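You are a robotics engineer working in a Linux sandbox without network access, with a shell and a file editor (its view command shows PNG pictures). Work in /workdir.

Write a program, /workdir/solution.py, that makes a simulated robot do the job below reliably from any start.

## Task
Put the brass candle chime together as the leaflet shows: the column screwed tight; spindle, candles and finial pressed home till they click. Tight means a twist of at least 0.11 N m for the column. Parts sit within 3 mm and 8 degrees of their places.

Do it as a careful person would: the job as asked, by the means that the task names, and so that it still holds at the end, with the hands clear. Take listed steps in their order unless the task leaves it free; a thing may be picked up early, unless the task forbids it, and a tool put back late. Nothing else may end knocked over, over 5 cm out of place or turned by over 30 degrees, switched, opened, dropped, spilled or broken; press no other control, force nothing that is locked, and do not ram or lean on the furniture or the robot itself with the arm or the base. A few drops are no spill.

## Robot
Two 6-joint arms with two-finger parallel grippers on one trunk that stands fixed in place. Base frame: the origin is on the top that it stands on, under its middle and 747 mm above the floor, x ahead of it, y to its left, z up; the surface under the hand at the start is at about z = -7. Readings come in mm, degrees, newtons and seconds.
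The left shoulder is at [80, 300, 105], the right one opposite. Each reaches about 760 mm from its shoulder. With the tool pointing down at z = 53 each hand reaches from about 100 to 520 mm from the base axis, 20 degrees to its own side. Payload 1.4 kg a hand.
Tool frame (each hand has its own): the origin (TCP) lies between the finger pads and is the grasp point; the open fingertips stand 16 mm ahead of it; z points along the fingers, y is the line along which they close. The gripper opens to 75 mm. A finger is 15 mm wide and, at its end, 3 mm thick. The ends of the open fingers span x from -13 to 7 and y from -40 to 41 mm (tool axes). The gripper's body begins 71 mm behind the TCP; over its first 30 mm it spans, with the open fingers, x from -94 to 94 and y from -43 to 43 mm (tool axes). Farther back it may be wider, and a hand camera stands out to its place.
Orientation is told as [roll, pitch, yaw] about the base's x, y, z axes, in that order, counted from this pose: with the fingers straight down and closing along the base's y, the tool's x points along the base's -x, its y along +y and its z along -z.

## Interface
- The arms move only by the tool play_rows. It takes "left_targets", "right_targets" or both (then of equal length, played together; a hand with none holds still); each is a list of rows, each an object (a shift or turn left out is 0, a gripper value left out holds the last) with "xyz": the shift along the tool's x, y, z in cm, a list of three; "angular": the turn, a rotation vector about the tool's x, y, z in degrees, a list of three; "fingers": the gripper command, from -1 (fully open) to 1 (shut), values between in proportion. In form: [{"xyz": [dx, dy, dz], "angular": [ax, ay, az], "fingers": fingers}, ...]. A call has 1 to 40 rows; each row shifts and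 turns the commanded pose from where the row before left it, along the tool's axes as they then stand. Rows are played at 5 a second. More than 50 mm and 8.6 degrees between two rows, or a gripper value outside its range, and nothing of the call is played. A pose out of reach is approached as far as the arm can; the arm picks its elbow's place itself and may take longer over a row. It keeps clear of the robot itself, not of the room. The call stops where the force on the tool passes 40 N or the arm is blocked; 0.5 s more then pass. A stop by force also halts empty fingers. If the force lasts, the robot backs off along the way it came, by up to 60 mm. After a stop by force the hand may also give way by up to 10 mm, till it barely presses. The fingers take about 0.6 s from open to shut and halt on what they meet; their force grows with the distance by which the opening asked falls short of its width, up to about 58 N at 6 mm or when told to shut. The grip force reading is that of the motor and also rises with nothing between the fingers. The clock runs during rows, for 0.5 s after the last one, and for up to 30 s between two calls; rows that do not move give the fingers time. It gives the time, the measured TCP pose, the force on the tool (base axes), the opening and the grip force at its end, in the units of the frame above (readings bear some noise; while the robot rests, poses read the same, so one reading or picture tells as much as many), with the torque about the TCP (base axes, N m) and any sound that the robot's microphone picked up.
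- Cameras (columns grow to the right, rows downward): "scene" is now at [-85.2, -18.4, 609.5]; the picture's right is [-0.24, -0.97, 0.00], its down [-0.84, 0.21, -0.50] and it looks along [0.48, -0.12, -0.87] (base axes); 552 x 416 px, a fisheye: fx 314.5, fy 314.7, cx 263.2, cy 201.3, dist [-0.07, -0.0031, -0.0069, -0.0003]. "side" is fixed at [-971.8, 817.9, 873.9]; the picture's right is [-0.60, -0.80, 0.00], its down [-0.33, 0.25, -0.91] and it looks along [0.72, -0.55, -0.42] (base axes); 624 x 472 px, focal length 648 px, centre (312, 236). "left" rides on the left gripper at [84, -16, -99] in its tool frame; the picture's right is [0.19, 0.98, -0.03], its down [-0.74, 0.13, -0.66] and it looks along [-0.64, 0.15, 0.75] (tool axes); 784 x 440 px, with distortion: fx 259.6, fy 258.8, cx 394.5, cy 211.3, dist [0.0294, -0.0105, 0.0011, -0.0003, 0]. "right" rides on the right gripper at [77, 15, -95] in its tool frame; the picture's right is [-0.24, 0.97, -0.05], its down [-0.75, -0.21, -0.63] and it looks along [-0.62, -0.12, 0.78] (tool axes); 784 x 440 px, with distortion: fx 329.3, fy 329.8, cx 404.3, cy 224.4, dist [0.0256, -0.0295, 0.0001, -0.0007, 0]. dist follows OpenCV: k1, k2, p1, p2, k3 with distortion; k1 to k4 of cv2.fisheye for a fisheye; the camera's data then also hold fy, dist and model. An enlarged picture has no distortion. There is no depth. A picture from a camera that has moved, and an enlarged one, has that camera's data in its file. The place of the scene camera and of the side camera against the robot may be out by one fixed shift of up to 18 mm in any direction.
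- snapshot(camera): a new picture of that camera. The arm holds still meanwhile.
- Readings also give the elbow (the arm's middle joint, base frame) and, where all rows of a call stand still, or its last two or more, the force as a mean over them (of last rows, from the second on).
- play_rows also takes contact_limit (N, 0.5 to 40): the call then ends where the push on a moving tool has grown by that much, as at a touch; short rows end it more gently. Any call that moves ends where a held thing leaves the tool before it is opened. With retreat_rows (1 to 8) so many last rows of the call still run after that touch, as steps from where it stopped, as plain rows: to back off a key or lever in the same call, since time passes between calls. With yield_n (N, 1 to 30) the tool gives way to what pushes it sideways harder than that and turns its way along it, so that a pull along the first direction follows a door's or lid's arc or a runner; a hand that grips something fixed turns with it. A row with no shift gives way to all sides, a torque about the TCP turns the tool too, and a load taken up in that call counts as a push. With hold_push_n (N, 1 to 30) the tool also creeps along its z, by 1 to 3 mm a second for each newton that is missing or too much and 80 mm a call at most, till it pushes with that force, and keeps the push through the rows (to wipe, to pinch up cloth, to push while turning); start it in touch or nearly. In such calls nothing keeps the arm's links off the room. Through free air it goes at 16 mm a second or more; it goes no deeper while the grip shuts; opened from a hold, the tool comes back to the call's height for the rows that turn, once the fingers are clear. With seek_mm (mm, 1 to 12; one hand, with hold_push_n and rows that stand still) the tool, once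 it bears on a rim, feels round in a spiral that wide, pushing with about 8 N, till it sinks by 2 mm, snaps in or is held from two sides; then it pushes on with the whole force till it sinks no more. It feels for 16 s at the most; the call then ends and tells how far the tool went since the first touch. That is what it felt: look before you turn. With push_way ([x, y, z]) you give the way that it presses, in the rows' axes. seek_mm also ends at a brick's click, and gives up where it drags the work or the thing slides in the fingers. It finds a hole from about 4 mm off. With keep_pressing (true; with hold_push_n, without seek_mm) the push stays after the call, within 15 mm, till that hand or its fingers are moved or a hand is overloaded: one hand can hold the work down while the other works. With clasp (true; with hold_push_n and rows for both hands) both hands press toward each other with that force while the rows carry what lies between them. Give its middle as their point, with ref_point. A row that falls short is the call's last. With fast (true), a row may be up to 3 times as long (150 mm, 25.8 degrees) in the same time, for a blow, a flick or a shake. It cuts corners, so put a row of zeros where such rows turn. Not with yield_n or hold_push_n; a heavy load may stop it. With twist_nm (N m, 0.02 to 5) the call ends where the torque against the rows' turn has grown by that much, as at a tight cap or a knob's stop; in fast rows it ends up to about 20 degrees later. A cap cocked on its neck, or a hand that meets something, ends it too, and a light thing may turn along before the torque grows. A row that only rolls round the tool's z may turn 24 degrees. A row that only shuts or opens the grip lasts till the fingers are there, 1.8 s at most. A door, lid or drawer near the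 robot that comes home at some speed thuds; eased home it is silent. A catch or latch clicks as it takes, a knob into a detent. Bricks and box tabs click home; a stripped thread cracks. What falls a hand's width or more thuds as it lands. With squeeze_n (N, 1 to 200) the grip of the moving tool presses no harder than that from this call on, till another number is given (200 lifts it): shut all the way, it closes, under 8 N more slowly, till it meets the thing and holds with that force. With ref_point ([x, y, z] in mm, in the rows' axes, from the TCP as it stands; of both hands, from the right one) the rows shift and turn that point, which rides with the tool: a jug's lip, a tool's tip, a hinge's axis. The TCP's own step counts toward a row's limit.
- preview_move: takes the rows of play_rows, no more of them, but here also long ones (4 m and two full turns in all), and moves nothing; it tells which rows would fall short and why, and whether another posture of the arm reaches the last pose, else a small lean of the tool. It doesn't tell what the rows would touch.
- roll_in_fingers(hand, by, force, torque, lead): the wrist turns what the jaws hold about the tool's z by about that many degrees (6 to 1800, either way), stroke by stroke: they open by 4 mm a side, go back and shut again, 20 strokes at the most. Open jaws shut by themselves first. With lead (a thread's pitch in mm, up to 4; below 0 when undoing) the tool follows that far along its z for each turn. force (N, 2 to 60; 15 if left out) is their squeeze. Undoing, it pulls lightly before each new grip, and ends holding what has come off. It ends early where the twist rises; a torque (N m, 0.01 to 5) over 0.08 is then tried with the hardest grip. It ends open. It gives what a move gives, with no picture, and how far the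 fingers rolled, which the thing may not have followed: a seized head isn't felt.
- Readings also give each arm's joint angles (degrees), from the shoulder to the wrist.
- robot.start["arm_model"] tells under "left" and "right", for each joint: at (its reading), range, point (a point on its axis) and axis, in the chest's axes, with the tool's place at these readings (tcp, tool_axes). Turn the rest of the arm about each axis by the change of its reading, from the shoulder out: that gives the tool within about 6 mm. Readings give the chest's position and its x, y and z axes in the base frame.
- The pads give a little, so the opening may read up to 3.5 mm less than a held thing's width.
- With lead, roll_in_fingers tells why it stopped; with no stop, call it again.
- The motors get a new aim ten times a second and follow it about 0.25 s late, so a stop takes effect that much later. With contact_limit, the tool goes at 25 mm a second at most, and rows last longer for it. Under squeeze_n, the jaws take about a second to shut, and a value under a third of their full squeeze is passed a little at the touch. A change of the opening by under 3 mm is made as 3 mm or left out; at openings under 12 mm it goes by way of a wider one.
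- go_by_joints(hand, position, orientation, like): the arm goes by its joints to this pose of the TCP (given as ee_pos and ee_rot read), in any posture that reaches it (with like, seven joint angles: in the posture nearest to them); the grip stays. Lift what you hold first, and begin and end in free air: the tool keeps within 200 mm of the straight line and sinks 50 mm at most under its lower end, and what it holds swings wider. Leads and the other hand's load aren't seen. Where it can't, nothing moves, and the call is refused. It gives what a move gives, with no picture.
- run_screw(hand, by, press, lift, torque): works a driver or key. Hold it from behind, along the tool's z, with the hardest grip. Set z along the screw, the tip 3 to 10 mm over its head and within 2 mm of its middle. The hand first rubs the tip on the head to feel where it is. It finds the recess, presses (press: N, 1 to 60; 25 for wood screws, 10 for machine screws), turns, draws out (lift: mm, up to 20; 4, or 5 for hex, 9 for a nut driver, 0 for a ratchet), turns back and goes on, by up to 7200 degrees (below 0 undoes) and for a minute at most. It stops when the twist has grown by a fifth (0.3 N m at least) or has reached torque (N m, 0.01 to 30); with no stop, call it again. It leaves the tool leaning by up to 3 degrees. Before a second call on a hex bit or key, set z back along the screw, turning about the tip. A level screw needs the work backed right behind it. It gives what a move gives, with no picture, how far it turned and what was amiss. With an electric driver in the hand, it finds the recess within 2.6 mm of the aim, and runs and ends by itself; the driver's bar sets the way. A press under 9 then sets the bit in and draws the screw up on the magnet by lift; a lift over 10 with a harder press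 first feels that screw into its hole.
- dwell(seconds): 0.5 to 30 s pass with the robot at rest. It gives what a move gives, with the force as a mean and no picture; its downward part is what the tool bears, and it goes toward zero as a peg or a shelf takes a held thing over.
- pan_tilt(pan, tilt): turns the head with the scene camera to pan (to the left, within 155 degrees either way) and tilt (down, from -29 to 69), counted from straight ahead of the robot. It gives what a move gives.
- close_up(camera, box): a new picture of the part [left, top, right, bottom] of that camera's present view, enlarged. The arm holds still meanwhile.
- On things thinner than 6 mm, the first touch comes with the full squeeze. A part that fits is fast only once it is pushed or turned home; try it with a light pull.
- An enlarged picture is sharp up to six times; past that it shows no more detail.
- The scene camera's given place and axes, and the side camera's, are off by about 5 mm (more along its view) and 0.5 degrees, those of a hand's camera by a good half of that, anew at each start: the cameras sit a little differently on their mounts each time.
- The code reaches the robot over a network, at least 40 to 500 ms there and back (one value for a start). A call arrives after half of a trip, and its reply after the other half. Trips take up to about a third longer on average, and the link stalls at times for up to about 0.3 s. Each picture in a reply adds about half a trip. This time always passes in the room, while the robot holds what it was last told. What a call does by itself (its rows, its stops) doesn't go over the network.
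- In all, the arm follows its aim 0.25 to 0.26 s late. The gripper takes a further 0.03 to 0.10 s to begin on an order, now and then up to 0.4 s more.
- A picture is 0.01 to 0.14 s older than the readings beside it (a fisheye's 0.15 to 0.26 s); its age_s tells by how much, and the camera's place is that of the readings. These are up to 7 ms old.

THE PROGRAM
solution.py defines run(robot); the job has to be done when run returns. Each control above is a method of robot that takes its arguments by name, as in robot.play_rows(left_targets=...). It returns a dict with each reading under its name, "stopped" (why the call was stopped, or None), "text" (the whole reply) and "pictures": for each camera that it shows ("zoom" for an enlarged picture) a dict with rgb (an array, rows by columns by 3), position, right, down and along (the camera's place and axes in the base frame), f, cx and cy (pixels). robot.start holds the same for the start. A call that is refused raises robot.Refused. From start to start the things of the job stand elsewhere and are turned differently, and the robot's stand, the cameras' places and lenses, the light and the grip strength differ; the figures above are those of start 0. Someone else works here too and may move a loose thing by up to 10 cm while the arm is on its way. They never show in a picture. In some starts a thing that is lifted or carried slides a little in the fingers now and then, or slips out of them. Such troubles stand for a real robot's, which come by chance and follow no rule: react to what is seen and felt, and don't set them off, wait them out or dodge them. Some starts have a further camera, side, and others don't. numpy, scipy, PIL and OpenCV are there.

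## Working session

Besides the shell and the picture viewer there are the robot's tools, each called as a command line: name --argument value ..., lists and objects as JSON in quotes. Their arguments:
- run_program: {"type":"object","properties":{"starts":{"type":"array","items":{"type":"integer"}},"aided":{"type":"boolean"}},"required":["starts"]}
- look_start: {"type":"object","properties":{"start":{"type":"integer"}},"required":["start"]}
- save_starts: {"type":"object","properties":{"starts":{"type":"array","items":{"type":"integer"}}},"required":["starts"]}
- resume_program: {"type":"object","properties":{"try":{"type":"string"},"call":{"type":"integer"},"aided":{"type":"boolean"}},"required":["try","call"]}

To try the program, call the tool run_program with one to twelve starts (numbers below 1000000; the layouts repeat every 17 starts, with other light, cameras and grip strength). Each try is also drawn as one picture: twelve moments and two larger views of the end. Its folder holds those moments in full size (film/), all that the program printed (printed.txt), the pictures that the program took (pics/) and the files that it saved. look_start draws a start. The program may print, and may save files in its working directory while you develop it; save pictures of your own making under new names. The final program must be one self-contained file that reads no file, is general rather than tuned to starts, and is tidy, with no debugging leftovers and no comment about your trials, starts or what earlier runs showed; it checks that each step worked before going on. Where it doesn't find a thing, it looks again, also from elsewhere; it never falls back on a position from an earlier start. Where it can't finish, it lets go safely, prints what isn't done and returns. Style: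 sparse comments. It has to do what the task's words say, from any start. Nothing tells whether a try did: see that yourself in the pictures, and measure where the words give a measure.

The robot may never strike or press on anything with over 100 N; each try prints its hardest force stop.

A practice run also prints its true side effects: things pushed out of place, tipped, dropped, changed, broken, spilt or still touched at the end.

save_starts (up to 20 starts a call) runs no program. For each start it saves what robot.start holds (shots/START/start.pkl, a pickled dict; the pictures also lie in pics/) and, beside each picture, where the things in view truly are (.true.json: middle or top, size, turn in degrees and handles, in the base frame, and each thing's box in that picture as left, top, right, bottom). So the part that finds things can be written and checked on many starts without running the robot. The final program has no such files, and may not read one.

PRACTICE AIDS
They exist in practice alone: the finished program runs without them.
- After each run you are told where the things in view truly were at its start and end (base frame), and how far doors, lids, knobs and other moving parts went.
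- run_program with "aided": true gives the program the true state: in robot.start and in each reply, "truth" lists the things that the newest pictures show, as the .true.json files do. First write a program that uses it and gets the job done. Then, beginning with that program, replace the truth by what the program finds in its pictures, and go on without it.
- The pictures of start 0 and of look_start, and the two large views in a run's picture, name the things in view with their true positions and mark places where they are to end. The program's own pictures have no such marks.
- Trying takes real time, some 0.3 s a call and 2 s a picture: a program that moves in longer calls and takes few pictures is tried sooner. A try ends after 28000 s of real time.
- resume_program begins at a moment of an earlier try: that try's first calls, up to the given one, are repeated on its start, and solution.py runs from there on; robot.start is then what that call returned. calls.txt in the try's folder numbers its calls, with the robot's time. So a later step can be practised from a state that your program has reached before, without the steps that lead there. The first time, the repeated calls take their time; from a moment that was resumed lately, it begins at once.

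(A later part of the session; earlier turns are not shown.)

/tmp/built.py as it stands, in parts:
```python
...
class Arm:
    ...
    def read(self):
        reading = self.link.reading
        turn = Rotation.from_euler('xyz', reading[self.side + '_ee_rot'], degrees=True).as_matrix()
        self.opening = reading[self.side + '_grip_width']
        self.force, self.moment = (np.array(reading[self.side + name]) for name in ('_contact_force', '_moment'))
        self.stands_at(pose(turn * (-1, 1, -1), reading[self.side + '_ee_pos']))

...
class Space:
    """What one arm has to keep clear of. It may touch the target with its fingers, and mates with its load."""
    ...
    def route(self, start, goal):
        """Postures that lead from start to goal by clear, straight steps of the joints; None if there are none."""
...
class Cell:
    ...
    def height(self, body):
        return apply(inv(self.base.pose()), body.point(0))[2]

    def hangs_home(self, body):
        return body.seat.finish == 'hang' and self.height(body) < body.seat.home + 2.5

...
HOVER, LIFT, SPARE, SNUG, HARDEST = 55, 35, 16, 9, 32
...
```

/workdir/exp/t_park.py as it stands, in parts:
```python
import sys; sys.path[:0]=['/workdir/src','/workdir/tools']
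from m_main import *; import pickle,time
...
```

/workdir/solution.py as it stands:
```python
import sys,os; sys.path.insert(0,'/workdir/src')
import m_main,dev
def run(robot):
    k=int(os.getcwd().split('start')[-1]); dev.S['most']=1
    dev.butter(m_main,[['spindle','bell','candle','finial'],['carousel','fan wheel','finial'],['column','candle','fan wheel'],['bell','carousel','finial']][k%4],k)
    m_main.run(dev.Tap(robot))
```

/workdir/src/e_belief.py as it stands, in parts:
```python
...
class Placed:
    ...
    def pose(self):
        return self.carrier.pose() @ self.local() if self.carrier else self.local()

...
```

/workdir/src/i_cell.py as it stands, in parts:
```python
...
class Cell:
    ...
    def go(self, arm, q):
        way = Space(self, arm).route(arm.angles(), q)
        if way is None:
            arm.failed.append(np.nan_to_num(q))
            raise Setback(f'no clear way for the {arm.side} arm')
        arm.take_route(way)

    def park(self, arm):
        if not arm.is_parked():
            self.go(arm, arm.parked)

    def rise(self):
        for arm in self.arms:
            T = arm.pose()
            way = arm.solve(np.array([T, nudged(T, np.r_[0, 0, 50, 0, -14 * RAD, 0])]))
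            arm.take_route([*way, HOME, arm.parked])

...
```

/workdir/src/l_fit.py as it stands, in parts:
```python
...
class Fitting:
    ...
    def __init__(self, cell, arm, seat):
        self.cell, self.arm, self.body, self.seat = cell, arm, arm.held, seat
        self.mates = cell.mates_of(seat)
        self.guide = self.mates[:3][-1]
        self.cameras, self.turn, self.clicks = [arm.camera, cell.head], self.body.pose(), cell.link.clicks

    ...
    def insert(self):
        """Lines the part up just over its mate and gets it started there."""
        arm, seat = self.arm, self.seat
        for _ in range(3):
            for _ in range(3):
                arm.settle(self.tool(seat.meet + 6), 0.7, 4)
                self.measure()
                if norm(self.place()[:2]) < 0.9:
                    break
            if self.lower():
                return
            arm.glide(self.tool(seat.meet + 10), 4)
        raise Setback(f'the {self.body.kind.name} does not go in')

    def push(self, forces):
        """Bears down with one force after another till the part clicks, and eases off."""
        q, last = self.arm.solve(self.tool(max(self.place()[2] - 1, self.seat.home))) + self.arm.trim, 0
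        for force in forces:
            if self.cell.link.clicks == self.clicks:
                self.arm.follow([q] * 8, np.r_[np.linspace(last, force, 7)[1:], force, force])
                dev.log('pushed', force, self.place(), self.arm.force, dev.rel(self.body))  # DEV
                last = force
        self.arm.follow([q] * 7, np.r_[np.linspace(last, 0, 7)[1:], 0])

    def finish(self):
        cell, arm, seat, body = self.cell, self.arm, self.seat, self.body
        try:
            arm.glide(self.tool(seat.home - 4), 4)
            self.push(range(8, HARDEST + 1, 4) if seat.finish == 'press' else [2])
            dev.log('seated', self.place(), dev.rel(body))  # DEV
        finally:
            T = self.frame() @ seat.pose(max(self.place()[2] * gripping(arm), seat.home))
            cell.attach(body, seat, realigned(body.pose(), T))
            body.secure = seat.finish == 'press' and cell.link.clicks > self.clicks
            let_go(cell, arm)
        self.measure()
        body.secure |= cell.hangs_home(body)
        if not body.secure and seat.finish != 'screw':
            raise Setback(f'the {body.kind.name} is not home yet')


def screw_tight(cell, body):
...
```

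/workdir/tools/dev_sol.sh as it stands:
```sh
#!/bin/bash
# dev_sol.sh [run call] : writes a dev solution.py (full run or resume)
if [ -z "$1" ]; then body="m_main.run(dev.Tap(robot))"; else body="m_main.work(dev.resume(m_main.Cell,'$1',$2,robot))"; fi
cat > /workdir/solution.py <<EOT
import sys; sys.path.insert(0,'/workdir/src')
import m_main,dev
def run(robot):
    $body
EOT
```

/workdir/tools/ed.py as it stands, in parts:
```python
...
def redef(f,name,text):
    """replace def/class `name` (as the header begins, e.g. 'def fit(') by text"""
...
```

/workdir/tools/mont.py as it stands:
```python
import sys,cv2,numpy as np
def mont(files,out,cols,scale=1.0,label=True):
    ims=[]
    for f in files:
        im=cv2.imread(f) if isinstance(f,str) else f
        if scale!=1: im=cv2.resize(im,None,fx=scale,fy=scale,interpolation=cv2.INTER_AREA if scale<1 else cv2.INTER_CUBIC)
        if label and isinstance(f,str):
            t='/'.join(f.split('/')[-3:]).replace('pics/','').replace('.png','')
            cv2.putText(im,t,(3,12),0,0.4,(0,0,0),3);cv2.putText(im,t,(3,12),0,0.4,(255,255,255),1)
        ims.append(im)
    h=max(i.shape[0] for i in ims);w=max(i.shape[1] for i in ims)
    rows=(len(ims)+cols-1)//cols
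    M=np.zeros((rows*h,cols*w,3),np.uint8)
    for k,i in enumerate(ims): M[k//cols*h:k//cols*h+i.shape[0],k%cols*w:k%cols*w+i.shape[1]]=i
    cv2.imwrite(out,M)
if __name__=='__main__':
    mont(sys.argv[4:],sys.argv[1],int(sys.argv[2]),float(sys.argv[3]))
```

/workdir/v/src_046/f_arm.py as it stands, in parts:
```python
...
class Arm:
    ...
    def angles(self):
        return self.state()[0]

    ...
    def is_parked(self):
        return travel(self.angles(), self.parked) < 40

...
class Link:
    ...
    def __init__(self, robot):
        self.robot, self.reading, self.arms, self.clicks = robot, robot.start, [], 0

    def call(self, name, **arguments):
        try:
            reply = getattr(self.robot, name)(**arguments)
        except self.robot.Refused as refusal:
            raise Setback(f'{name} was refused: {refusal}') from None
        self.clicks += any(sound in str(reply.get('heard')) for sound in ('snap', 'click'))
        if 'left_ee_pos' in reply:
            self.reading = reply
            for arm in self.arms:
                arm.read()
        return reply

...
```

```bash
cd /workdir && python3 tools/mont.py v/m.jpg 2 0.8 runs/047_start61/dbg/0122.jpg runs/047_start61/dbg/0126.jpg && python3 - <<'EOF'
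import sys; sys.path.insert(0,'/workdir/tools'); from ed import *
redef('i_cell.py','def park(','''
    def park(self, *arms):
        for arm in arms:
            if not arm.is_parked():
                other = self.other(arm)
                if not other.is_parked() and not Space(self, arm).route(arm.angles(), arm.parked):
                    self.go(other, other.parked)
                self.go(arm, arm.parked)
''')
sub('i_cell.py','''        for arm in self.arms:
            self.park(arm)
''','''        self.park(*self.arms)
''',2)
sub('f_arm.py',"self.robot, self.reading, self.arms, self.clicks = robot, robot.start, [], 0","self.robot, self.reading, self.arms, self.clicked = robot, robot.start, [], False")
sub('f_arm.py',"self.clicks += any(","self.clicked |= any(")
sub('l_fit.py',"self.cameras, self.turn, self.clicks = [arm.camera, cell.head], self.body.pose(), cell.link.clicks","self.cameras, self.turn = [arm.camera, cell.head], self.body.pose()")
sub('l_fit.py',"if self.cell.link.clicks == self.clicks:","if not self.cell.link.clicked:")
sub('l_fit.py','''        arm, seat = self.arm, self.seat
        for _ in range(3):
''','''        arm, seat, self.cell.link.clicked = self.arm, self.seat, False
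        for _ in range(3):
''')
sub('l_fit.py','''            body.secure = seat.finish == 'press' and cell.link.clicks > self.clicks
''','''            body.secure, cell.link.clicked = seat.finish == 'press' and cell.link.clicked, False
''')
EOF
grep -n "class Body" -A75 src/e_belief.py
```

```text
94:class Body(Placed):
95-    def __init__(self, belief, kind):
96-        super().__init__(belief, np.eye(4), spread(1, 1), pivot=kind.shape.middle)
97-        self.kind, self.shape, self.found = kind, kind.shape, False
98-        self.riders, self.seat, self.secure, self.perched = [], None, False, False
99-
100-    @property
101-    def fitted(self):
102-        return isinstance(self.carrier, Body)
103-
104-    @property
105-    def known(self):
106-        return self.carrier.found if self.fitted else self.found
107-
108-    def in_holder(self, T):
109-        return bool(self.kind.slimness > 6 and T[2, 2] > 0.9 and not self.carrier and not self.perched)
110-
111-    def freedom(self, shift):
112-        """Standard deviations for a slip of about that many millimetres; what is flat stays flat."""
113-        sigma = spread(shift, shift / self.shape.radius / RAD)
114-        return sigma * (1, 1, 0, 0, 0, 1) if self.kind.flat else sigma
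115-
116-    def may_have_slid(self, shift):
117-        """Allows for a slide of about that many millimetres between the pads, and a turn about them."""
118-        sigma = spread((shift, 0.05, shift), (shift / 2, 2 * shift, shift / 2))
119-        root = twist_basis(np.eye(3), 9 * UP - self.estimate.value[:3, 3]) * sigma
120-        self.belief.cov[self.estimate.at, self.estimate.at] += root @ root.T
121-
122-    def point(self, height):
123-        return apply(self.pose(), height * UP)
124-
125-    def middle(self):
126-        return apply(self.pose(), self.shape.middle)
127-
128-    def axis(self):
129-        return self.pose()[:3, 2]
130-
131-    def skin(self):
132-        return apply(self.pose(), self.shape.skin)
133-
134-
135-def unhidden(points, eye, solids):
136-    seen = np.ones(len(points), bool)
137-    for shape, T in solids:
138-        back = inv(T)
139-        seen[seen] = ~shape.hides(apply(back, points[seen]), apply(back, eye))
140-    return seen
141-
142-
143-class Trace:
144-    """The outline of one body, as one view would show it at the pose T."""
145-
146-    def __init__(self, view, body, T, solids, most=260):
147-        self.view, self.body, self.support = view, body, 0.0
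148-        eye = view.camera.pose()[:3, 3]
149-        points, tangents, normals, rim = body.shape.outline(apply(inv(T), eye))
150-        keep = np.flatnonzero(view.inside(view.project(apply(T, points))))
151-        self.share = len(keep) / max(len(points), 1)
152-        if len(keep) > most:
153-            keep = keep[np.random.default_rng(0).permutation(len(keep))[:most]]
154-        solids = [*solids, *((rider.shape, T @ rider.local()) for rider in body.riders)]
155-        solids += [(HOLDER, T)] * body.in_holder(T)
156-        seen = unhidden(apply(T, points[keep] + 0.3 * normals[keep]), eye, solids)
157-        self.share *= seen.mean() if len(keep) else 0
158-        keep = keep[seen]
159-        self.points, self.tangents, self.normals, self.rim = points[keep], tangents[keep], normals[keep], rim[keep]
160-        self.scale = view.f / max(apply(inv(view.camera.pose()) @ T, body.shape.middle)[2], 40)
161-
162-    def __len__(self):
163-        return len(self.points)
164-
165-    def pixels(self, T):
166-        M = inv(self.view.camera.pose()) @ T
167-        uv = self.view.pixels(apply(M, self.points))
168-        along = unit(self.view.pixels(apply(M, self.points + 0.1 * self.tangents)) - uv)
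169-        return uv, along[:, ::-1] * (1, -1)
```

View /workdir/v/m.jpg

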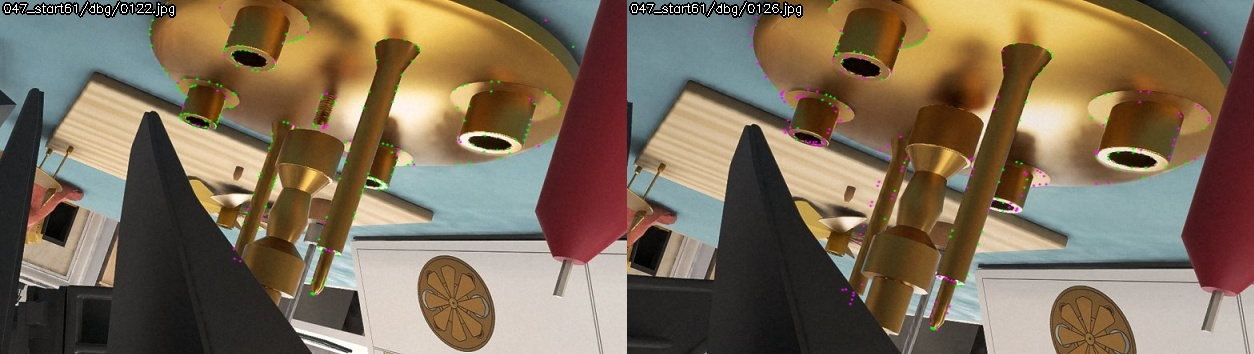

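```bash
cd /workdir && python3 - <<'EOF'
import sys; sys.path.insert(0,'/workdir/tools'); from ed import *
sub('e_belief.py',"self.riders, self.seat, self.secure, self.perched = [], None, False, False","self.riders, self.seat, self.secure, self.perched, self.full_pushes = [], None, False, False, 0")
sub('l_fit.py','''                last = force
''','''                last = force
        self.body.full_pushes += last == HARDEST
''')
sub('l_fit.py','''        body.secure |= cell.hangs_home(body)
''','''        body.secure |= cell.hangs_home(body)
        if not body.secure and body.full_pushes > 2 and cell.height(body) < seat.home + 1.5:
            print(f'The {body.kind.name} goes no deeper, but no click was heard.')
            body.secure = True
''')
EOF
python3 tools/build.py /workdir/solution.py -u && wc solution.py && grep -n "dev\b\|DEV" solution.py | head; head -40 solution.py
```

```text
unused run
unused numpy
unused __len__
2488 lines
  2487  14755 120593 solution.py
"""Puts the brass candle chime together with two arms, guided by their cameras and the head's."""
import itertools
import math
from contextlib import contextmanager, suppress
from dataclasses import dataclass
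from functools import cached_property

import cv2
import numpy as np
from scipy import ndimage
from scipy.linalg import block_diag
from scipy.sparse.csgraph import dijkstra
from scipy.spatial import ConvexHull, cKDTree
from scipy.spatial.transform import Rotation

X, Y, UP = np.eye(3)
RAD = math.pi / 180
norm = np.linalg.norm


# ---------------------------------------------------------------- geometry

def unit(v):
    v = np.asarray(v, float)
    return v / np.maximum(norm(v, axis=-1, keepdims=True), 1e-12)


def rot(vector):
    return cv2.Rodrigues(np.asarray(vector, float))[0]


def rotvec(R):
    return Rotation.from_matrix(R).as_rotvec()


def pose(R=None, p=(0, 0, 0)):
    T = np.eye(4)
    if R is not None:
        T[:3, :3] = R
    T[:3, 3] = p
```

```bash
cd /workdir && ls runs | tail -5 && wc -l solution.py && python3 -c "import ast;ast.parse(open('solution.py').read())" && grep -n "full_pushes\|clicked" solution.py; ls v/STOP 2>/dev/null; df -h /workdir | tail -1
```

```text
047_start61
047_start62
047_start63
047_start64
047_start65
2487 solution.py
651:        self.riders, self.seat, self.secure, self.perched, self.full_pushes = [], None, False, False, 0
1111:        self.robot, self.reading, self.arms, self.clicked = robot, robot.start, [], False
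1118:        self.clicked |= any(sound in str(reply.get('heard')) for sound in ('snap', 'click'))
2242:        arm, seat, self.cell.link.clicked = self.arm, self.seat, False
2258:            if not self.cell.link.clicked:
2261:        self.body.full_pushes += last == HARDEST
2272:            body.secure, cell.link.clicked = seat.finish == 'press' and cell.link.clicked, False
2276:        if not body.secure and body.full_pushes > 2 and cell.height(body) < seat.home + 1.5:
/dev/vda        252G   13G   70G  15% /
```

run_program --starts '[100,101,102,103,104,105,106,107,108,109,110,111]'

```text
start 100: the simulator could not run this start; take another

start 101: the simulator could not run this start; take another

start 102: the simulator could not run this start; take another

start 103: the simulator could not run this start; take another

start 104: the simulator could not run this start; take another

start 105: the simulator could not run this start; take another

start 106: the simulator could not run this start; take another

start 107: the simulator could not run this start; take another

start 108: the simulator could not run this start; take another

start 109: the simulator could not run this start; take another

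start 110: the simulator could not run this start; take another

start 111: the simulator could not run this start; take another
```

```bash
cd /workdir && ls -la runs | tail -16; free -m; ps aux --sort=-rss | head -8 | cut -c1-160
```

```text
drwxr-xr-x   5 agent agent 4096 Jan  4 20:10 047_start62
drwxr-xr-x   5 agent agent 4096 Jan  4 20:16 047_start63
drwxr-xr-x   5 agent agent 4096 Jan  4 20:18 047_start64
drwxr-xr-x   5 agent agent 4096 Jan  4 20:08 047_start65
drwxr-xr-x   4 agent agent 4096 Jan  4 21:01 048_start100
drwxr-xr-x   4 agent agent 4096 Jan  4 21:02 048_start101
drwxr-xr-x   4 agent agent 4096 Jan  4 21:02 048_start102
drwxr-xr-x   4 agent agent 4096 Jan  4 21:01 048_start103
drwxr-xr-x   4 agent agent 4096 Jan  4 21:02 048_start104
drwxr-xr-x   4 agent agent 4096 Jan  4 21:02 048_start105
drwxr-xr-x   4 agent agent 4096 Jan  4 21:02 048_start106
drwxr-xr-x   4 agent agent 4096 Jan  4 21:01 048_start107
drwxr-xr-x   4 agent agent 4096 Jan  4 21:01 048_start108
drwxr-xr-x   4 agent agent 4096 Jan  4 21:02 048_start109
drwxr-xr-x   4 agent agent 4096 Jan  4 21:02 048_start110
drwxr-xr-x   4 agent agent 4096 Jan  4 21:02 048_start111
               total        used        free      shared  buff/cache   available
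Mem:            3984         415        3081          13         782        3568
Swap:              0           0           0
USER       PID %CPU %MEM    VSZ   RSS TTY      STAT START   TIME COMMAND
root         1  0.4  0.3  68516 15648 ?        S<Ll 06:51   4:03 /process_api --firecracker-init --addr 0.0.0.0:2024 --max-ws-buffer-size 32768 --block-local-co
agent      522  0.0  0.1   6200  5244 ?        Ss   06:51   0:00 bash /dev/fd/3
agent    12933  0.0  0.1   7112  4236 ?        R    21:25   0:00 ps aux --sort=-rss
agent    12926  0.0  0.0   6200  3452 ?        S    21:25   0:00 bash /dev/fd/3
agent    12935  0.0  0.0   7696  3300 ?        S    21:25   0:00 cut -c1-160
agent    12934  0.0  0.0   7696  3204 ?        S    21:25   0:00 head -8
```

look_start --start 66

```text
time_s: 0.0
left_ee_pos: [397.9, 296.5, 112.2]
left_ee_rot: [-0.2, 1.0, 0.0]
left_contact_force: [-0.3, -0.4, 0.3]
left_moment: [-0.01, 0.03, -0.02]
left_grip_width: 74.9
left_finger_force: 0.0
left_joint angles: [0.4, 25.6, 0.0, 76.3, 79.2, 89.7, 0.5]
left_elbow: [194.0, 299.2, 343.1]
right_ee_pos: [398.4, -296.6, 118.6]
right_ee_rot: [0.4, 1.8, 0.0]
right_contact_force: [-0.2, 1.0, 0.0]
right_moment: [0.0, 0.03, 0.0]
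right_grip_width: 74.9
right_finger_force: 0.0
right_joint angles: [0.4, 26.6, 0.0, 73.5, 81.7, 89.6, 0.3]
right_elbow: [197.8, -299.0, 341.0]
chest position: [0.1, 0.2, 105.0]
chest axes: [[1.0, 0.0, 0.0], [0.0, 1.0, 0.0], [0.0, 0.0, 1.0]]
head pan, tilt: [1.4, 60.8]
pictures: runs/049_start66/pics/000_scene.png, runs/049_start66/pics/000_right.png, runs/049_start66/pics/000_left.png, runs/049_start66/pics/000_side.png
```

```bash
cd /workdir && for d in runs/048_*; do echo $d $(ls $d | tr '\n' ' ') $(ls $d/pics | wc -l) $(ls -l --time-style=+%T $d/pics | tail -1 | awk '{print $6,$7}'); done; cat runs/048_start100/printed.txt 2>/dev/null | tail; tail -3 runs/048_start100/calls.txt 2>/dev/null
```

```text
runs/048_start100 pics printed.txt solution.py 618 00:00:00 809_zoom.png
runs/048_start101 pics printed.txt solution.py 560 00:00:00 768_zoom.png
runs/048_start102 pics printed.txt solution.py 498 00:00:00 687_zoom.png
runs/048_start103 pics printed.txt solution.py 532 00:00:00 743_zoom.png
runs/048_start104 pics printed.txt solution.py 530 00:00:00 715_zoom.png
runs/048_start105 pics printed.txt solution.py 520 00:00:00 710_zoom.png
runs/048_start106 pics printed.txt solution.py 582 00:00:00 764_zoom.png
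runs/048_start107 pics printed.txt solution.py 522 00:00:00 717_zoom.png
runs/048_start108 pics printed.txt solution.py 532 00:00:00 723_zoom.png
runs/048_start109 pics printed.txt solution.py 512 00:00:00 695_zoom.png
runs/048_start110 pics printed.txt solution.py 564 00:00:00 750_zoom.png
runs/048_start111 pics printed.txt solution.py 560 00:00:00 735_zoom.png
```

```bash
cd /workdir && wc -c runs/048_*/printed.txt; cat runs/048_*/printed.txt | head -20; for d in runs/048_*; do echo $d $(stat -c %y $d/pics | cut -c12-19) $(du -sm $d | cut -f1); done; du -sm runs; dmesg 2>/dev/null | tail -5; python3 tools/mont.py v/m.jpg 4 0.5 $(for d in runs/048_*; do ls $d/pics/*.png | tail -1; done)
```

```text
  0 runs/048_start100/printed.txt
  0 runs/048_start101/printed.txt
 38 runs/048_start102/printed.txt
  0 runs/048_start103/printed.txt
 87 runs/048_start104/printed.txt
  0 runs/048_start105/printed.txt
  0 runs/048_start106/printed.txt
 36 runs/048_start107/printed.txt
292 runs/048_start108/printed.txt
158 runs/048_start109/printed.txt
 52 runs/048_start110/printed.txt
255 runs/048_start111/printed.txt
918 total
Setback: the bell is not where it was
Setback: the column does not go in
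Setback: there is too little room round the spindle
Setback: the spindle does not go in
Setback: the right arm stopped in row 4 (right hand): the held thing left the tool; the commanded pose is now the measured one
Setback: the right arm stopped in row 6 (right hand): the held thing left the tool; the commanded pose is now the measured one
Setback: the bell is not where it was
Setback: the spindle was not seen at its place
Setback: the fingers missed the spindle
Setback: the spindle is not home yet
Setback: something has been moved
Setback: there is too little room round the spindle
Setback: the right arm stopped in row 11 (right hand): the held thing left the tool; the commanded pose is now the measured one
Setback: the right arm stopped in row 6 (right hand): the held thing left the tool; the commanded pose is now the measured one
runs/048_start100 21:24:47 143
runs/048_start101 21:24:48 124
runs/048_start102 21:24:55 119
runs/048_start103 21:24:53 131
runs/048_start104 21:24:31 121
runs/048_start105 21:24:40 122
runs/048_start106 21:24:56 129
runs/048_start107 21:24:51 118
runs/048_start108 21:24:43 122
runs/048_start109 21:24:43 111
runs/048_start110 21:24:42 125
runs/048_start111 21:24:55 139
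11679	runs
```

View /workdir/v/m.jpg

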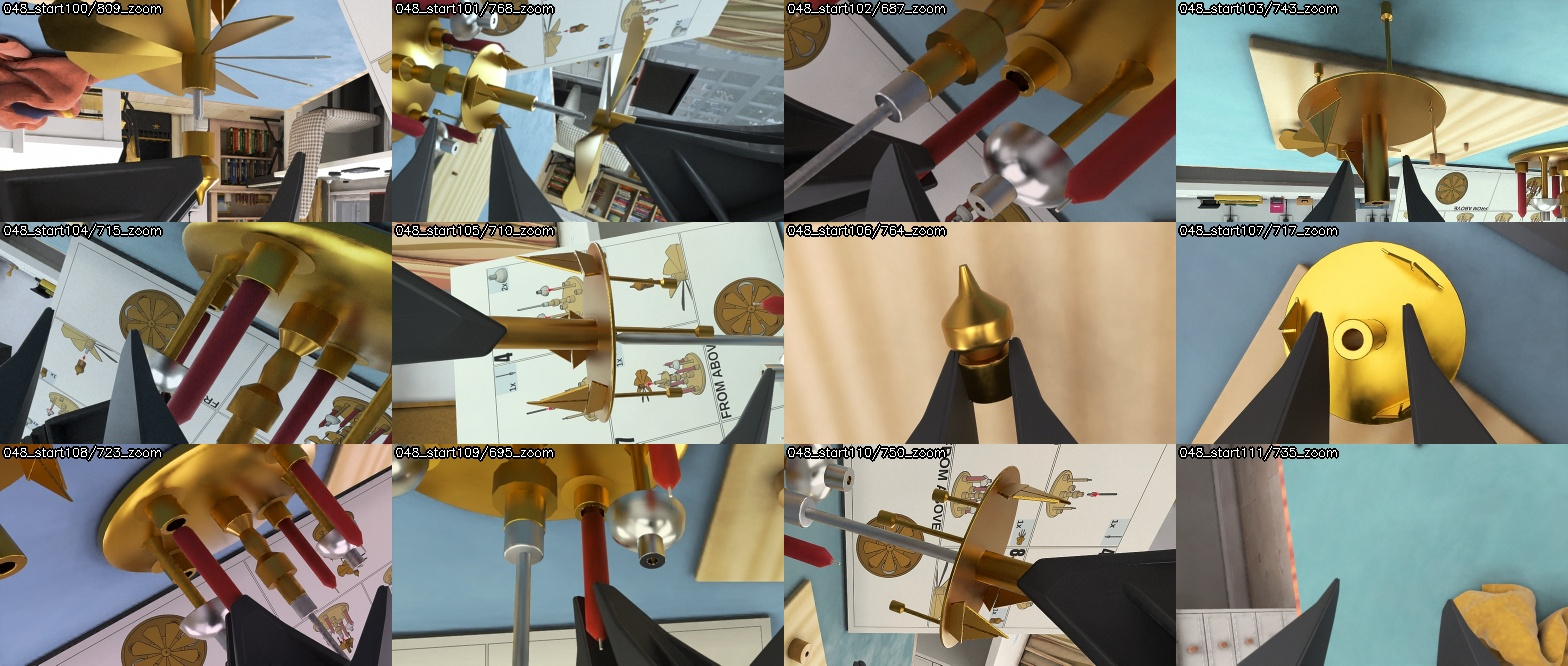

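```bash
cd /workdir; grep . runs/048_*/printed.txt | cut -c10-110; ls runs/048_start104/pics | head -20; cat runs/048_start104/pics/$(ls runs/048_start104/pics | grep json | sed -n 60p) | head -c 700
```

```text
start102/printed.txt:Setback: the bell is not where it was
start104/printed.txt:Setback: the column does not go in
start104/printed.txt:Setback: there is too little room round the spindle
start107/printed.txt:Setback: the spindle does not go in
start108/printed.txt:Setback: the right arm stopped in row 4 (right hand): the held thing left the to
start108/printed.txt:Setback: the right arm stopped in row 6 (right hand): the held thing left the to
start108/printed.txt:Setback: the bell is not where it was
start109/printed.txt:Setback: the spindle was not seen at its place
start109/printed.txt:Setback: the fingers missed the spindle
start109/printed.txt:Setback: the spindle is not home yet
start109/printed.txt:Setback: something has been moved
start110/printed.txt:Setback: there is too little room round the spindle
start111/printed.txt:Setback: the right arm stopped in row 11 (right hand): the held thing left the t
start111/printed.txt:Setback: the right arm stopped in row 6 (right hand): the held thing left the to
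000_left.json
000_left.png
000_right.json
000_right.png
000_scene.json
000_scene.png
000_side.json
000_side.png
002_scene.json
002_scene.png
007_zoom.json
007_zoom.png
008_zoom.json
008_zoom.png
009_zoom.json
009_zoom.png
010_zoom.json
010_zoom.png
011_zoom.json
011_zoom.png
{"position": [316.3, 237.6, 165.4], "right": [0.9772, 0.1025, -0.1862], "down": [0.2006, -0.1539, 0.9675], "along": [0.0705, -0.9828, -0.1708], "f": 854.6, "cx": 405.2, "cy": 460.4, "age_s": 0.032}
```

```bash
cd /workdir && python3 tools/mont.py v/m.jpg 8 0.25 $(ls runs/048_start104/pics/*zoom.png | awk -F/ '{n=substr($4,1,3)+0; if (n>=78 && n<=215) print}' | awk 'NR%2==0' | head -56)
```

```text
(no output)
```

View /workdir/v/m.jpg

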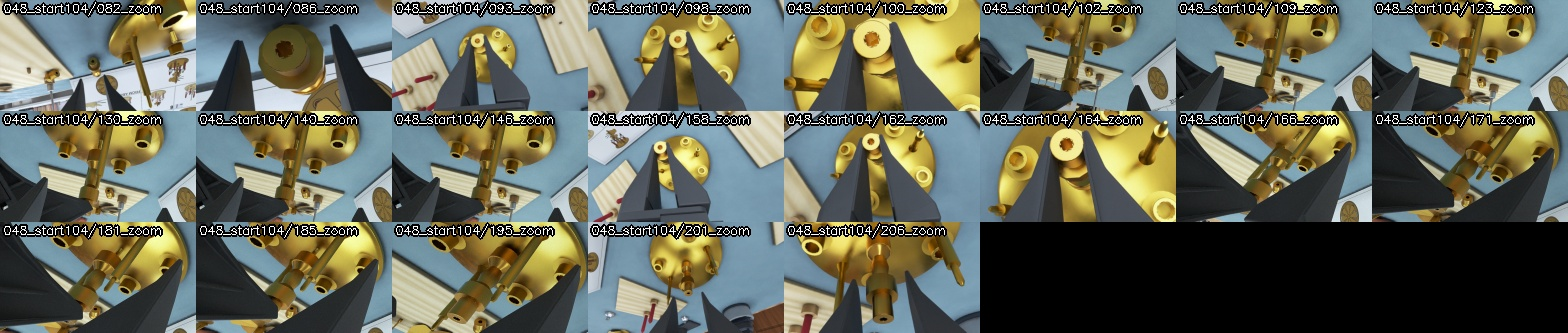

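```bash
cd /workdir && cp solution.py v/build_048.py && bash tools/dev_sol.sh && cat solution.py && rm -rf runs/048_start10[0-3]/pics runs/048_start10[56]/pics
```

```text
import sys; sys.path.insert(0,'/workdir/src')
import m_main,dev
def run(robot):
    m_main.run(dev.Tap(robot))
```

run_program --starts '[102,104,107,108,109,110,111]' --aided true

```text
start 102: the program ran to its end; ended at 1795 s after 848 calls; force stops 0; side effects: none; picture: runs/050_start102/film.png
truly, at the start (base frame, mm): chime base middle [267.0, -133.0, 43.0], turned 76.0 degrees; boat carousel middle [148.0, -434.0, 33.0], turned -176.0 degrees; fan wheel middle [325.0, -442.0, 13.0], turned -73.0 degrees; bell middle [357.0, 238.0, 8.0], turned 14.0 degrees; bell middle [339.0, 19.0, 16.0], turned -107.0 degrees; column middle [105.0, -534.0, 5.0], turned -136.0 degrees; spindle middle [359.0, -294.0, 58.0], turned -84.0 degrees; finial middle [276.0, -251.0, 9.0], turned 92.0 degrees; chime candle middle [192.0, 123.0, 43.0], turned 101.0 degrees; chime candle middle [249.0, 136.0, 43.0], turned -118.0 degrees; chime candle middle [177.0, 47.0, 43.0], turned 120.0 degrees; chime candle middle [243.0, 28.0, 43.0], turned -95.0 degrees; brass parts board middle [293.0, -381.0, 5.0], turned -84.0 degrees; leaflet middle [529.0, -116.0, 125.0], turned -84.0 degrees; candle board middle [248.0, 91.0, 5.0], turned -91.0 degrees; yellow napkin middle [251.0, 529.0, 8.0], its own corners [[134.0, 572.0, -3.0], [172.0, 485.0, -7.0], [310.0, 434.0, -4.0], [282.0, 587.0, -3.0]], 33% lying open
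truly, at the end (base frame, mm): chime base middle [264.0, -133.0, 43.0], turned 74.0 degrees; boat carousel middle [264.0, -133.0, 108.0], turned 9.0 degrees; fan wheel middle [264.0, -133.0, 160.0], turned -90.0 degrees; bell middle [249.0, -185.0, 79.0], turned 33.0 degrees; bell middle [280.0, -81.0, 79.0], turned -45.0 degrees; column middle [264.0, -133.0, 47.0], turned 164.0 degrees; spindle middle [264.0, -133.0, 129.0], turned 96.0 degrees; finial middle [264.0, -133.0, 192.0], turned -36.0 degrees; chime candle middle [294.0, -188.0, 47.0], turned -48.0 degrees; chime candle middle [319.0, -103.0, 47.0], turned -39.0 degrees; chime candle middle [234.0, -78.0, 47.0], turned -132.0 degrees; chime candle middle [210.0, -163.0, 47.0], turned -121.0 degrees; orange t-shirt middle [184.0, -787.0, 28.0], its own corners (two of the hem, then the upper outer ends) [[139.0, -794.0, -4.0], [180.0, -800.0, -6.0], [232.0, -858.0, -6.0], [161.0, -686.0, -6.0]], the middle of its top edge [237.0, -771.0, -1.0], 20% lying open; yellow napkin middle [251.0, 529.0, 8.0], its own corners [[134.0, 572.0, -3.0], [172.0, 485.0, -7.0], [310.0, 434.0, -4.0], [282.0, 587.0, -3.0]], 33% lying open; brass parts board middle [293.0, -381.0, 5.0], turned -84.0 degrees
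Setback: the finial cannot be fitted as it is held
Setback: the finial cannot be fitted as it is held
Setback: the finial cannot be fitted as it is held
Setback: the finial cannot be fitted as it is held
Setback: the finial cannot be fitted as it is held
Setback: the finial cannot be fitted as it is held
Setback: the finial cannot be fitted as it is held
Setback: the finial cannot be fitted as it is held
The chime is put together.

start 104: the program ran to its end; ended at 1520 s after 774 calls; force stops 0; side effects: none; picture: runs/050_start104/film.png
truly, at the start (base frame, mm): chime base middle [313.0, -23.0, 42.0], turned 82.0 degrees; boat carousel middle [232.0, -382.0, 40.0], turned 168.0 degrees; fan wheel middle [341.0, -381.0, 12.0], turned -70.0 degrees; bell middle [132.0, 189.0, 7.0], turned -130.0 degrees; bell middle [410.0, 352.0, 7.0], turned -18.0 degrees; column middle [385.0, -132.0, 4.0], turned 1.0 degrees; spindle middle [386.0, -241.0, 57.0], turned -95.0 degrees; finial middle [354.0, -220.0, 9.0], turned -170.0 degrees; chime candle middle [228.0, 205.0, 42.0], turned 101.0 degrees; chime candle middle [297.0, 237.0, 42.0], turned -116.0 degrees; chime candle middle [238.0, 139.0, 42.0], turned 1.0 degrees; chime candle middle [308.0, 148.0, 42.0], turned 31.0 degrees; brass parts board middle [304.0, -314.0, 4.0], turned -95.0 degrees; candle board middle [302.0, 193.0, 4.0], turned -83.0 degrees; leaflet middle [557.0, -7.0, 125.0], turned -89.0 degrees; yellow napkin middle [274.0, 610.0, 8.0], its own corners [[158.0, 653.0, -4.0], [195.0, 567.0, -8.0], [333.0, 515.0, -5.0], [305.0, 669.0, -4.0]], 33% lying open
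truly, at the end (base frame, mm): chime base middle [313.0, -23.0, 42.0], turned 82.0 degrees; boat carousel middle [313.0, -23.0, 107.0], turned -46.0 degrees; fan wheel middle [313.0, -22.0, 159.0], turned 171.0 degrees; bell middle [321.0, 31.0, 78.0], turned 54.0 degrees; bell middle [305.0, -76.0, 78.0], turned 52.0 degrees; column middle [313.0, -23.0, 47.0], turned 151.0 degrees; spindle middle [313.0, -23.0, 128.0], turned 107.0 degrees; finial middle [313.0, -23.0, 191.0], turned -49.0 degrees; chime candle middle [363.0, 14.0, 47.0], turned -82.0 degrees; chime candle middle [263.0, -60.0, 47.0], turned 98.0 degrees; chime candle middle [350.0, -73.0, 47.0], turned 76.0 degrees; chime candle middle [276.0, 27.0, 47.0], turned 124.0 degrees; orange t-shirt middle [206.0, -706.0, 27.0], its own corners (two of the hem, then the upper outer ends) [[161.0, -713.0, -5.0], [202.0, -718.0, -7.0], [254.0, -776.0, -7.0], [183.0, -604.0, -7.0]], the middle of its top edge [259.0, -690.0, -1.0], 20% lying open; yellow napkin middle [274.0, 610.0, 8.0], its own corners [[158.0, 653.0, -4.0], [195.0, 567.0, -8.0], [333.0, 515.0, -5.0], [305.0, 669.0, -4.0]], 33% lying open; brass parts board middle [306.0, -315.0, 4.0], turned -96.0 degrees
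The chime is put together.

start 107: the program ran to its end; ended at 1589 s after 757 calls; force stops 0; side effects: none; picture: runs/050_start107/film.png
truly, at the start (base frame, mm): chime base middle [348.0, -27.0, 48.0], turned 144.0 degrees; boat carousel middle [159.0, -386.0, 41.0], turned 29.0 degrees; fan wheel middle [343.0, -382.0, 18.0], turned 66.0 degrees; bell middle [204.0, 231.0, 13.0], turned -142.0 degrees; bell middle [527.0, 304.0, 13.0], turned -2.0 degrees; column middle [229.0, -158.0, 11.0], turned 95.0 degrees; spindle middle [366.0, -241.0, 63.0], turned -94.0 degrees; finial middle [134.0, -257.0, 8.0], turned 168.0 degrees; chime candle middle [297.0, 233.0, 49.0], turned -37.0 degrees; chime candle middle [377.0, 207.0, 49.0], turned 27.0 degrees; chime candle middle [296.0, 103.0, 49.0], turned 49.0 degrees; chime candle middle [367.0, 117.0, 49.0], turned 29.0 degrees; brass parts board middle [286.0, -316.0, 10.0], turned -94.0 degrees; candle board middle [372.0, 162.0, 10.0], turned -96.0 degrees; leaflet middle [581.0, -70.0, 131.0], turned -99.0 degrees; yellow napkin middle [389.0, 595.0, 14.0], its own corners [[280.0, 653.0, 2.0], [305.0, 563.0, -1.0], [434.0, 493.0, 1.0], [428.0, 649.0, 3.0]], 33% lying open
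truly, at the end (base frame, mm): chime base middle [348.0, -26.0, 48.0], turned 143.0 degrees; boat carousel middle [348.0, -27.0, 114.0], turned -94.0 degrees; fan wheel middle [348.0, -26.0, 166.0], turned 178.0 degrees; bell middle [391.0, -58.0, 84.0], turned -101.0 degrees; bell middle [304.0, 6.0, 84.0], turned 81.0 degrees; column middle [348.0, -26.0, 53.0], turned -11.0 degrees; spindle middle [348.0, -26.0, 135.0], turned 138.0 degrees; finial middle [348.0, -26.0, 198.0], turned -92.0 degrees; chime candle middle [339.0, 35.0, 53.0], turned -20.0 degrees; chime candle middle [286.0, -35.0, 53.0], turned -122.0 degrees; chime candle middle [410.0, -18.0, 53.0], turned -73.0 degrees; chime candle middle [357.0, -88.0, 53.0], turned 93.0 degrees; orange t-shirt middle [142.0, -699.0, 33.0], its own corners (two of the hem, then the upper outer ends) [[96.0, -700.0, 1.0], [136.0, -711.0, -1.0], [180.0, -776.0, -1.0], [133.0, -596.0, -1.0]], the middle of its top edge [197.0, -691.0, 5.0], 20% lying open; yellow napkin middle [389.0, 595.0, 14.0], its own corners [[280.0, 653.0, 2.0], [305.0, 563.0, -1.0], [434.0, 493.0, 1.0], [428.0, 649.0, 3.0]], 33% lying open; brass parts board middle [286.0, -316.0, 10.0], turned -94.0 degrees
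Setback: there is too little room round the finial
The chime is put together.

start 108: the program ran to its end; ended at 1645 s after 862 calls; force stops 0; side effects: none; picture: runs/050_start108/film.png
truly, at the start (base frame, mm): chime base middle [343.0, 39.0, 41.0], turned -85.0 degrees; boat carousel middle [168.0, -93.0, 31.0], turned 157.0 degrees; fan wheel middle [420.0, -307.0, 11.0], turned 98.0 degrees; bell middle [214.0, 386.0, 6.0], turned -151.0 degrees; bell middle [381.0, 146.0, 12.0], turned 27.0 degrees; column middle [455.0, -86.0, 3.0], turned -140.0 degrees; spindle middle [423.0, -184.0, 56.0], turned -77.0 degrees; finial middle [289.0, -294.0, 8.0], turned 101.0 degrees; chime candle middle [248.0, 278.0, 42.0], turned -94.0 degrees; chime candle middle [311.0, 263.0, 42.0], turned 35.0 degrees; chime candle middle [256.0, 188.0, 42.0], turned 143.0 degrees; chime candle middle [311.0, 183.0, 42.0], turned -148.0 degrees; brass parts board middle [368.0, -279.0, 3.0], turned -77.0 degrees; candle board middle [322.0, 240.0, 3.0], turned -85.0 degrees; leaflet middle [564.0, 81.0, 124.0], turned -84.0 degrees; yellow napkin middle [281.0, 656.0, 7.0], its own corners [[163.0, 693.0, -5.0], [204.0, 608.0, -8.0], [344.0, 563.0, -6.0], [309.0, 715.0, -5.0]], 33% lying open
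truly, at the end (base frame, mm): chime base middle [344.0, 39.0, 41.0], turned -85.0 degrees; boat carousel middle [344.0, 39.0, 106.0], turned -80.0 degrees; fan wheel middle [344.0, 39.0, 158.0], turned -165.0 degrees; bell middle [348.0, -15.0, 77.0], turned 22.0 degrees; bell middle [340.0, 93.0, 77.0], turned 9.0 degrees; column middle [344.0, 39.0, 46.0], turned -87.0 degrees; spindle middle [344.0, 39.0, 127.0], turned 176.0 degrees; finial middle [344.0, 39.0, 191.0], turned 164.0 degrees; chime candle middle [297.0, 80.0, 46.0], turned 18.0 degrees; chime candle middle [304.0, -8.0, 46.0], turned -95.0 degrees; chime candle middle [391.0, -1.0, 46.0], turned 131.0 degrees; chime candle middle [384.0, 87.0, 46.0], turned -51.0 degrees; orange t-shirt middle [275.0, -662.0, 26.0], its own corners (two of the hem, then the upper outer ends) [[230.0, -671.0, -6.0], [271.0, -675.0, -8.0], [327.0, -730.0, -8.0], [247.0, -562.0, -8.0]], the middle of its top edge [327.0, -644.0, -2.0], 20% lying open; yellow napkin middle [281.0, 656.0, 7.0], its own corners [[163.0, 693.0, -5.0], [204.0, 608.0, -8.0], [344.0, 563.0, -6.0], [309.0, 715.0, -5.0]], 33% lying open
Setback: the fan wheel is not home yet
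Setback: the fingers missed the fan wheel
Setback: the right arm stopped in row 5 (right hand): the held thing left the tool; the commanded pose is now the measured one
The chime is put together.

start 109: the program ran to its end; ended at 1402 s after 727 calls; force stops 0; side effects: none; picture: runs/050_start109/film.png
truly, at the start (base frame, mm): chime base middle [226.0, -95.0, 48.0], turned 70.0 degrees; boat carousel middle [178.0, -472.0, 46.0], turned 70.0 degrees; fan wheel middle [312.0, -436.0, 18.0], turned -25.0 degrees; bell middle [119.0, 82.0, 13.0], turned -171.0 degrees; bell middle [364.0, -185.0, 13.0], turned -152.0 degrees; column middle [356.0, -278.0, 16.0], turned 4.0 degrees; spindle middle [318.0, -302.0, 63.0], turned -90.0 degrees; finial middle [83.0, -452.0, 7.0], turned -167.0 degrees; chime candle middle [227.0, 134.0, 48.0], turned 153.0 degrees; chime candle middle [285.0, 162.0, 48.0], turned 168.0 degrees; chime candle middle [201.0, 61.0, 48.0], turned 63.0 degrees; chime candle middle [282.0, 71.0, 48.0], turned -16.0 degrees; leaflet middle [521.0, -144.0, 130.0], turned -93.0 degrees; brass parts board middle [242.0, -381.0, 10.0], turned -90.0 degrees; candle board middle [275.0, 100.0, 10.0], turned -95.0 degrees; yellow napkin middle [294.0, 532.0, 13.0], its own corners [[182.0, 586.0, 2.0], [211.0, 496.0, -2.0], [342.0, 431.0, 1.0], [330.0, 586.0, 2.0]], 33% lying open
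truly, at the end (base frame, mm): chime base middle [225.0, -94.0, 48.0], turned 69.0 degrees; boat carousel middle [225.0, -94.0, 113.0], turned 124.0 degrees; fan wheel middle [225.0, -94.0, 165.0], turned 20.0 degrees; bell middle [206.0, -144.0, 84.0], turned -3.0 degrees; bell middle [244.0, -43.0, 84.0], turned -63.0 degrees; column middle [225.0, -94.0, 52.0], turned -68.0 degrees; spindle middle [225.0, -94.0, 134.0], turned 169.0 degrees; finial middle [225.0, -94.0, 197.0], turned -175.0 degrees; chime candle middle [200.0, -37.0, 52.0], turned -44.0 degrees; chime candle middle [282.0, -69.0, 52.0], turned 0.0 degrees; chime candle middle [251.0, -151.0, 52.0], turned -99.0 degrees; chime candle middle [168.0, -120.0, 52.0], turned -25.0 degrees; orange t-shirt middle [92.0, -771.0, 33.0], its own corners (two of the hem, then the upper outer ends) [[46.0, -773.0, 1.0], [86.0, -782.0, -1.0], [132.0, -846.0, -1.0], [79.0, -667.0, -1.0]], the middle of its top edge [146.0, -760.0, 4.0], 20% lying open; yellow napkin middle [294.0, 532.0, 13.0], its own corners [[182.0, 586.0, 2.0], [211.0, 496.0, -2.0], [342.0, 431.0, 1.0], [330.0, 586.0, 2.0]], 33% lying open; brass parts board middle [242.0, -381.0, 10.0], turned -90.0 degrees
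The chime is put together.

start 110: the program ran to its end; ended at 1530 s after 849 calls; force stops 0; side effects: none; picture: runs/050_start110/film.png
truly, at the start (base frame, mm): chime base middle [312.0, -86.0, 47.0], turned -9.0 degrees; boat carousel middle [250.0, -390.0, 45.0], turned 146.0 degrees; fan wheel middle [406.0, -424.0, 17.0], turned 121.0 degrees; bell middle [461.0, 162.0, 20.0], turned -170.0 degrees; bell middle [405.0, 50.0, 20.0], turned -104.0 degrees; column middle [302.0, -238.0, 13.0], turned -139.0 degrees; spindle middle [399.0, -290.0, 62.0], turned -85.0 degrees; finial middle [255.0, -285.0, 15.0], turned -120.0 degrees; chime candle middle [317.0, 184.0, 48.0], turned -156.0 degrees; chime candle middle [352.0, 189.0, 48.0], turned -49.0 degrees; chime candle middle [273.0, 102.0, 48.0], turned -13.0 degrees; chime candle middle [342.0, 86.0, 48.0], turned -76.0 degrees; brass parts board middle [333.0, -374.0, 9.0], turned -84.0 degrees; candle board middle [352.0, 130.0, 9.0], turned -103.0 degrees; leaflet middle [601.0, -135.0, 130.0], turned -91.0 degrees; yellow napkin middle [347.0, 528.0, 13.0], its own corners [[232.0, 576.0, 1.0], [266.0, 488.0, -2.0], [401.0, 431.0, 0.0], [380.0, 585.0, 1.0]], 33% lying open
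truly, at the end (base frame, mm): chime base middle [310.0, -87.0, 47.0], turned -12.0 degrees; boat carousel middle [310.0, -87.0, 112.0], turned 161.0 degrees; fan wheel middle [310.0, -87.0, 164.0], turned -131.0 degrees; bell middle [363.0, -98.0, 83.0], turned 172.0 degrees; bell middle [257.0, -76.0, 83.0], turned -147.0 degrees; column middle [310.0, -87.0, 52.0], turned 22.0 degrees; spindle middle [310.0, -87.0, 133.0], turned 168.0 degrees; finial middle [310.0, -87.0, 197.0], turned 144.0 degrees; chime candle middle [258.0, -120.0, 52.0], turned 141.0 degrees; chime candle middle [344.0, -139.0, 52.0], turned -11.0 degrees; chime candle middle [362.0, -53.0, 52.0], turned -142.0 degrees; chime candle middle [276.0, -34.0, 52.0], turned 131.0 degrees; orange t-shirt middle [225.0, -784.0, 32.0], its own corners (two of the hem, then the upper outer ends) [[179.0, -789.0, 0.0], [220.0, -796.0, -2.0], [270.0, -856.0, -2.0], [206.0, -682.0, -2.0]], the middle of its top edge [278.0, -770.0, 4.0], 20% lying open; yellow napkin middle [347.0, 528.0, 13.0], its own corners [[232.0, 576.0, 1.0], [266.0, 488.0, -2.0], [401.0, 431.0, 0.0], [380.0, 585.0, 1.0]], 33% lying open; brass parts board middle [333.0, -374.0, 9.0], turned -84.0 degrees
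Setback: the column does not go in
Setback: there is too little room round the spindle
The chime is put together.

start 111: the program ran to its end; ended at 1507 s after 835 calls; force stops 0; side effects: none; picture: runs/050_start111/film.png
truly, at the start (base frame, mm): chime base middle [410.0, -234.0, 42.0], turned -94.0 degrees; boat carousel middle [125.0, -440.0, 32.0], turned -139.0 degrees; fan wheel middle [431.0, -496.0, 12.0], turned -109.0 degrees; bell middle [386.0, -78.0, 7.0], turned 46.0 degrees; bell middle [292.0, 196.0, 7.0], turned 82.0 degrees; column middle [214.0, -379.0, 7.0], turned 95.0 degrees; spindle middle [443.0, -381.0, 57.0], turned -79.0 degrees; finial middle [391.0, -368.0, 9.0], turned 172.0 degrees; chime candle middle [249.0, 44.0, 42.0], turned -25.0 degrees; chime candle middle [320.0, 45.0, 42.0], turned -129.0 degrees; chime candle middle [295.0, -56.0, 42.0], turned 65.0 degrees; chime candle middle [346.0, -17.0, 42.0], turned -133.0 degrees; brass parts board middle [384.0, -474.0, 4.0], turned -79.0 degrees; yellow napkin middle [243.0, 422.0, 7.0], its own corners [[121.0, 447.0, -4.0], [171.0, 367.0, -8.0], [315.0, 336.0, -5.0], [265.0, 484.0, -4.0]], 33% lying open; leaflet middle [610.0, -184.0, 124.0], turned -80.0 degrees; candle board middle [330.0, 25.0, 4.0], turned -70.0 degrees
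truly, at the end (base frame, mm): chime base middle [410.0, -234.0, 42.0], turned -95.0 degrees; boat carousel middle [410.0, -234.0, 107.0], turned -151.0 degrees; fan wheel middle [410.0, -234.0, 159.0], turned -5.0 degrees; bell middle [415.0, -181.0, 78.0], turned 130.0 degrees; bell middle [405.0, -288.0, 78.0], turned 85.0 degrees; column middle [410.0, -234.0, 46.0], turned 152.0 degrees; spindle middle [410.0, -234.0, 128.0], turned -86.0 degrees; finial middle [410.0, -234.0, 191.0], turned -95.0 degrees; chime candle middle [450.0, -282.0, 46.0], turned -94.0 degrees; chime candle middle [362.0, -274.0, 46.0], turned 72.0 degrees; chime candle middle [371.0, -186.0, 46.0], turned 65.0 degrees; chime candle middle [458.0, -195.0, 46.0], turned -104.0 degrees; yellow napkin middle [243.0, 422.0, 7.0], its own corners [[121.0, 447.0, -4.0], [171.0, 367.0, -8.0], [315.0, 336.0, -5.0], [265.0, 484.0, -4.0]], 33% lying open; brass parts board middle [385.0, -474.0, 4.0], turned -79.0 degrees; orange t-shirt middle [366.0, -890.0, 27.0], its own corners (two of the hem, then the upper outer ends) [[322.0, -904.0, -5.0], [364.0, -903.0, -7.0], [424.0, -953.0, -7.0], [329.0, -793.0, -7.0]], the middle of its top edge [416.0, -867.0, -2.0], 20% lying open
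The chime is put together.
```

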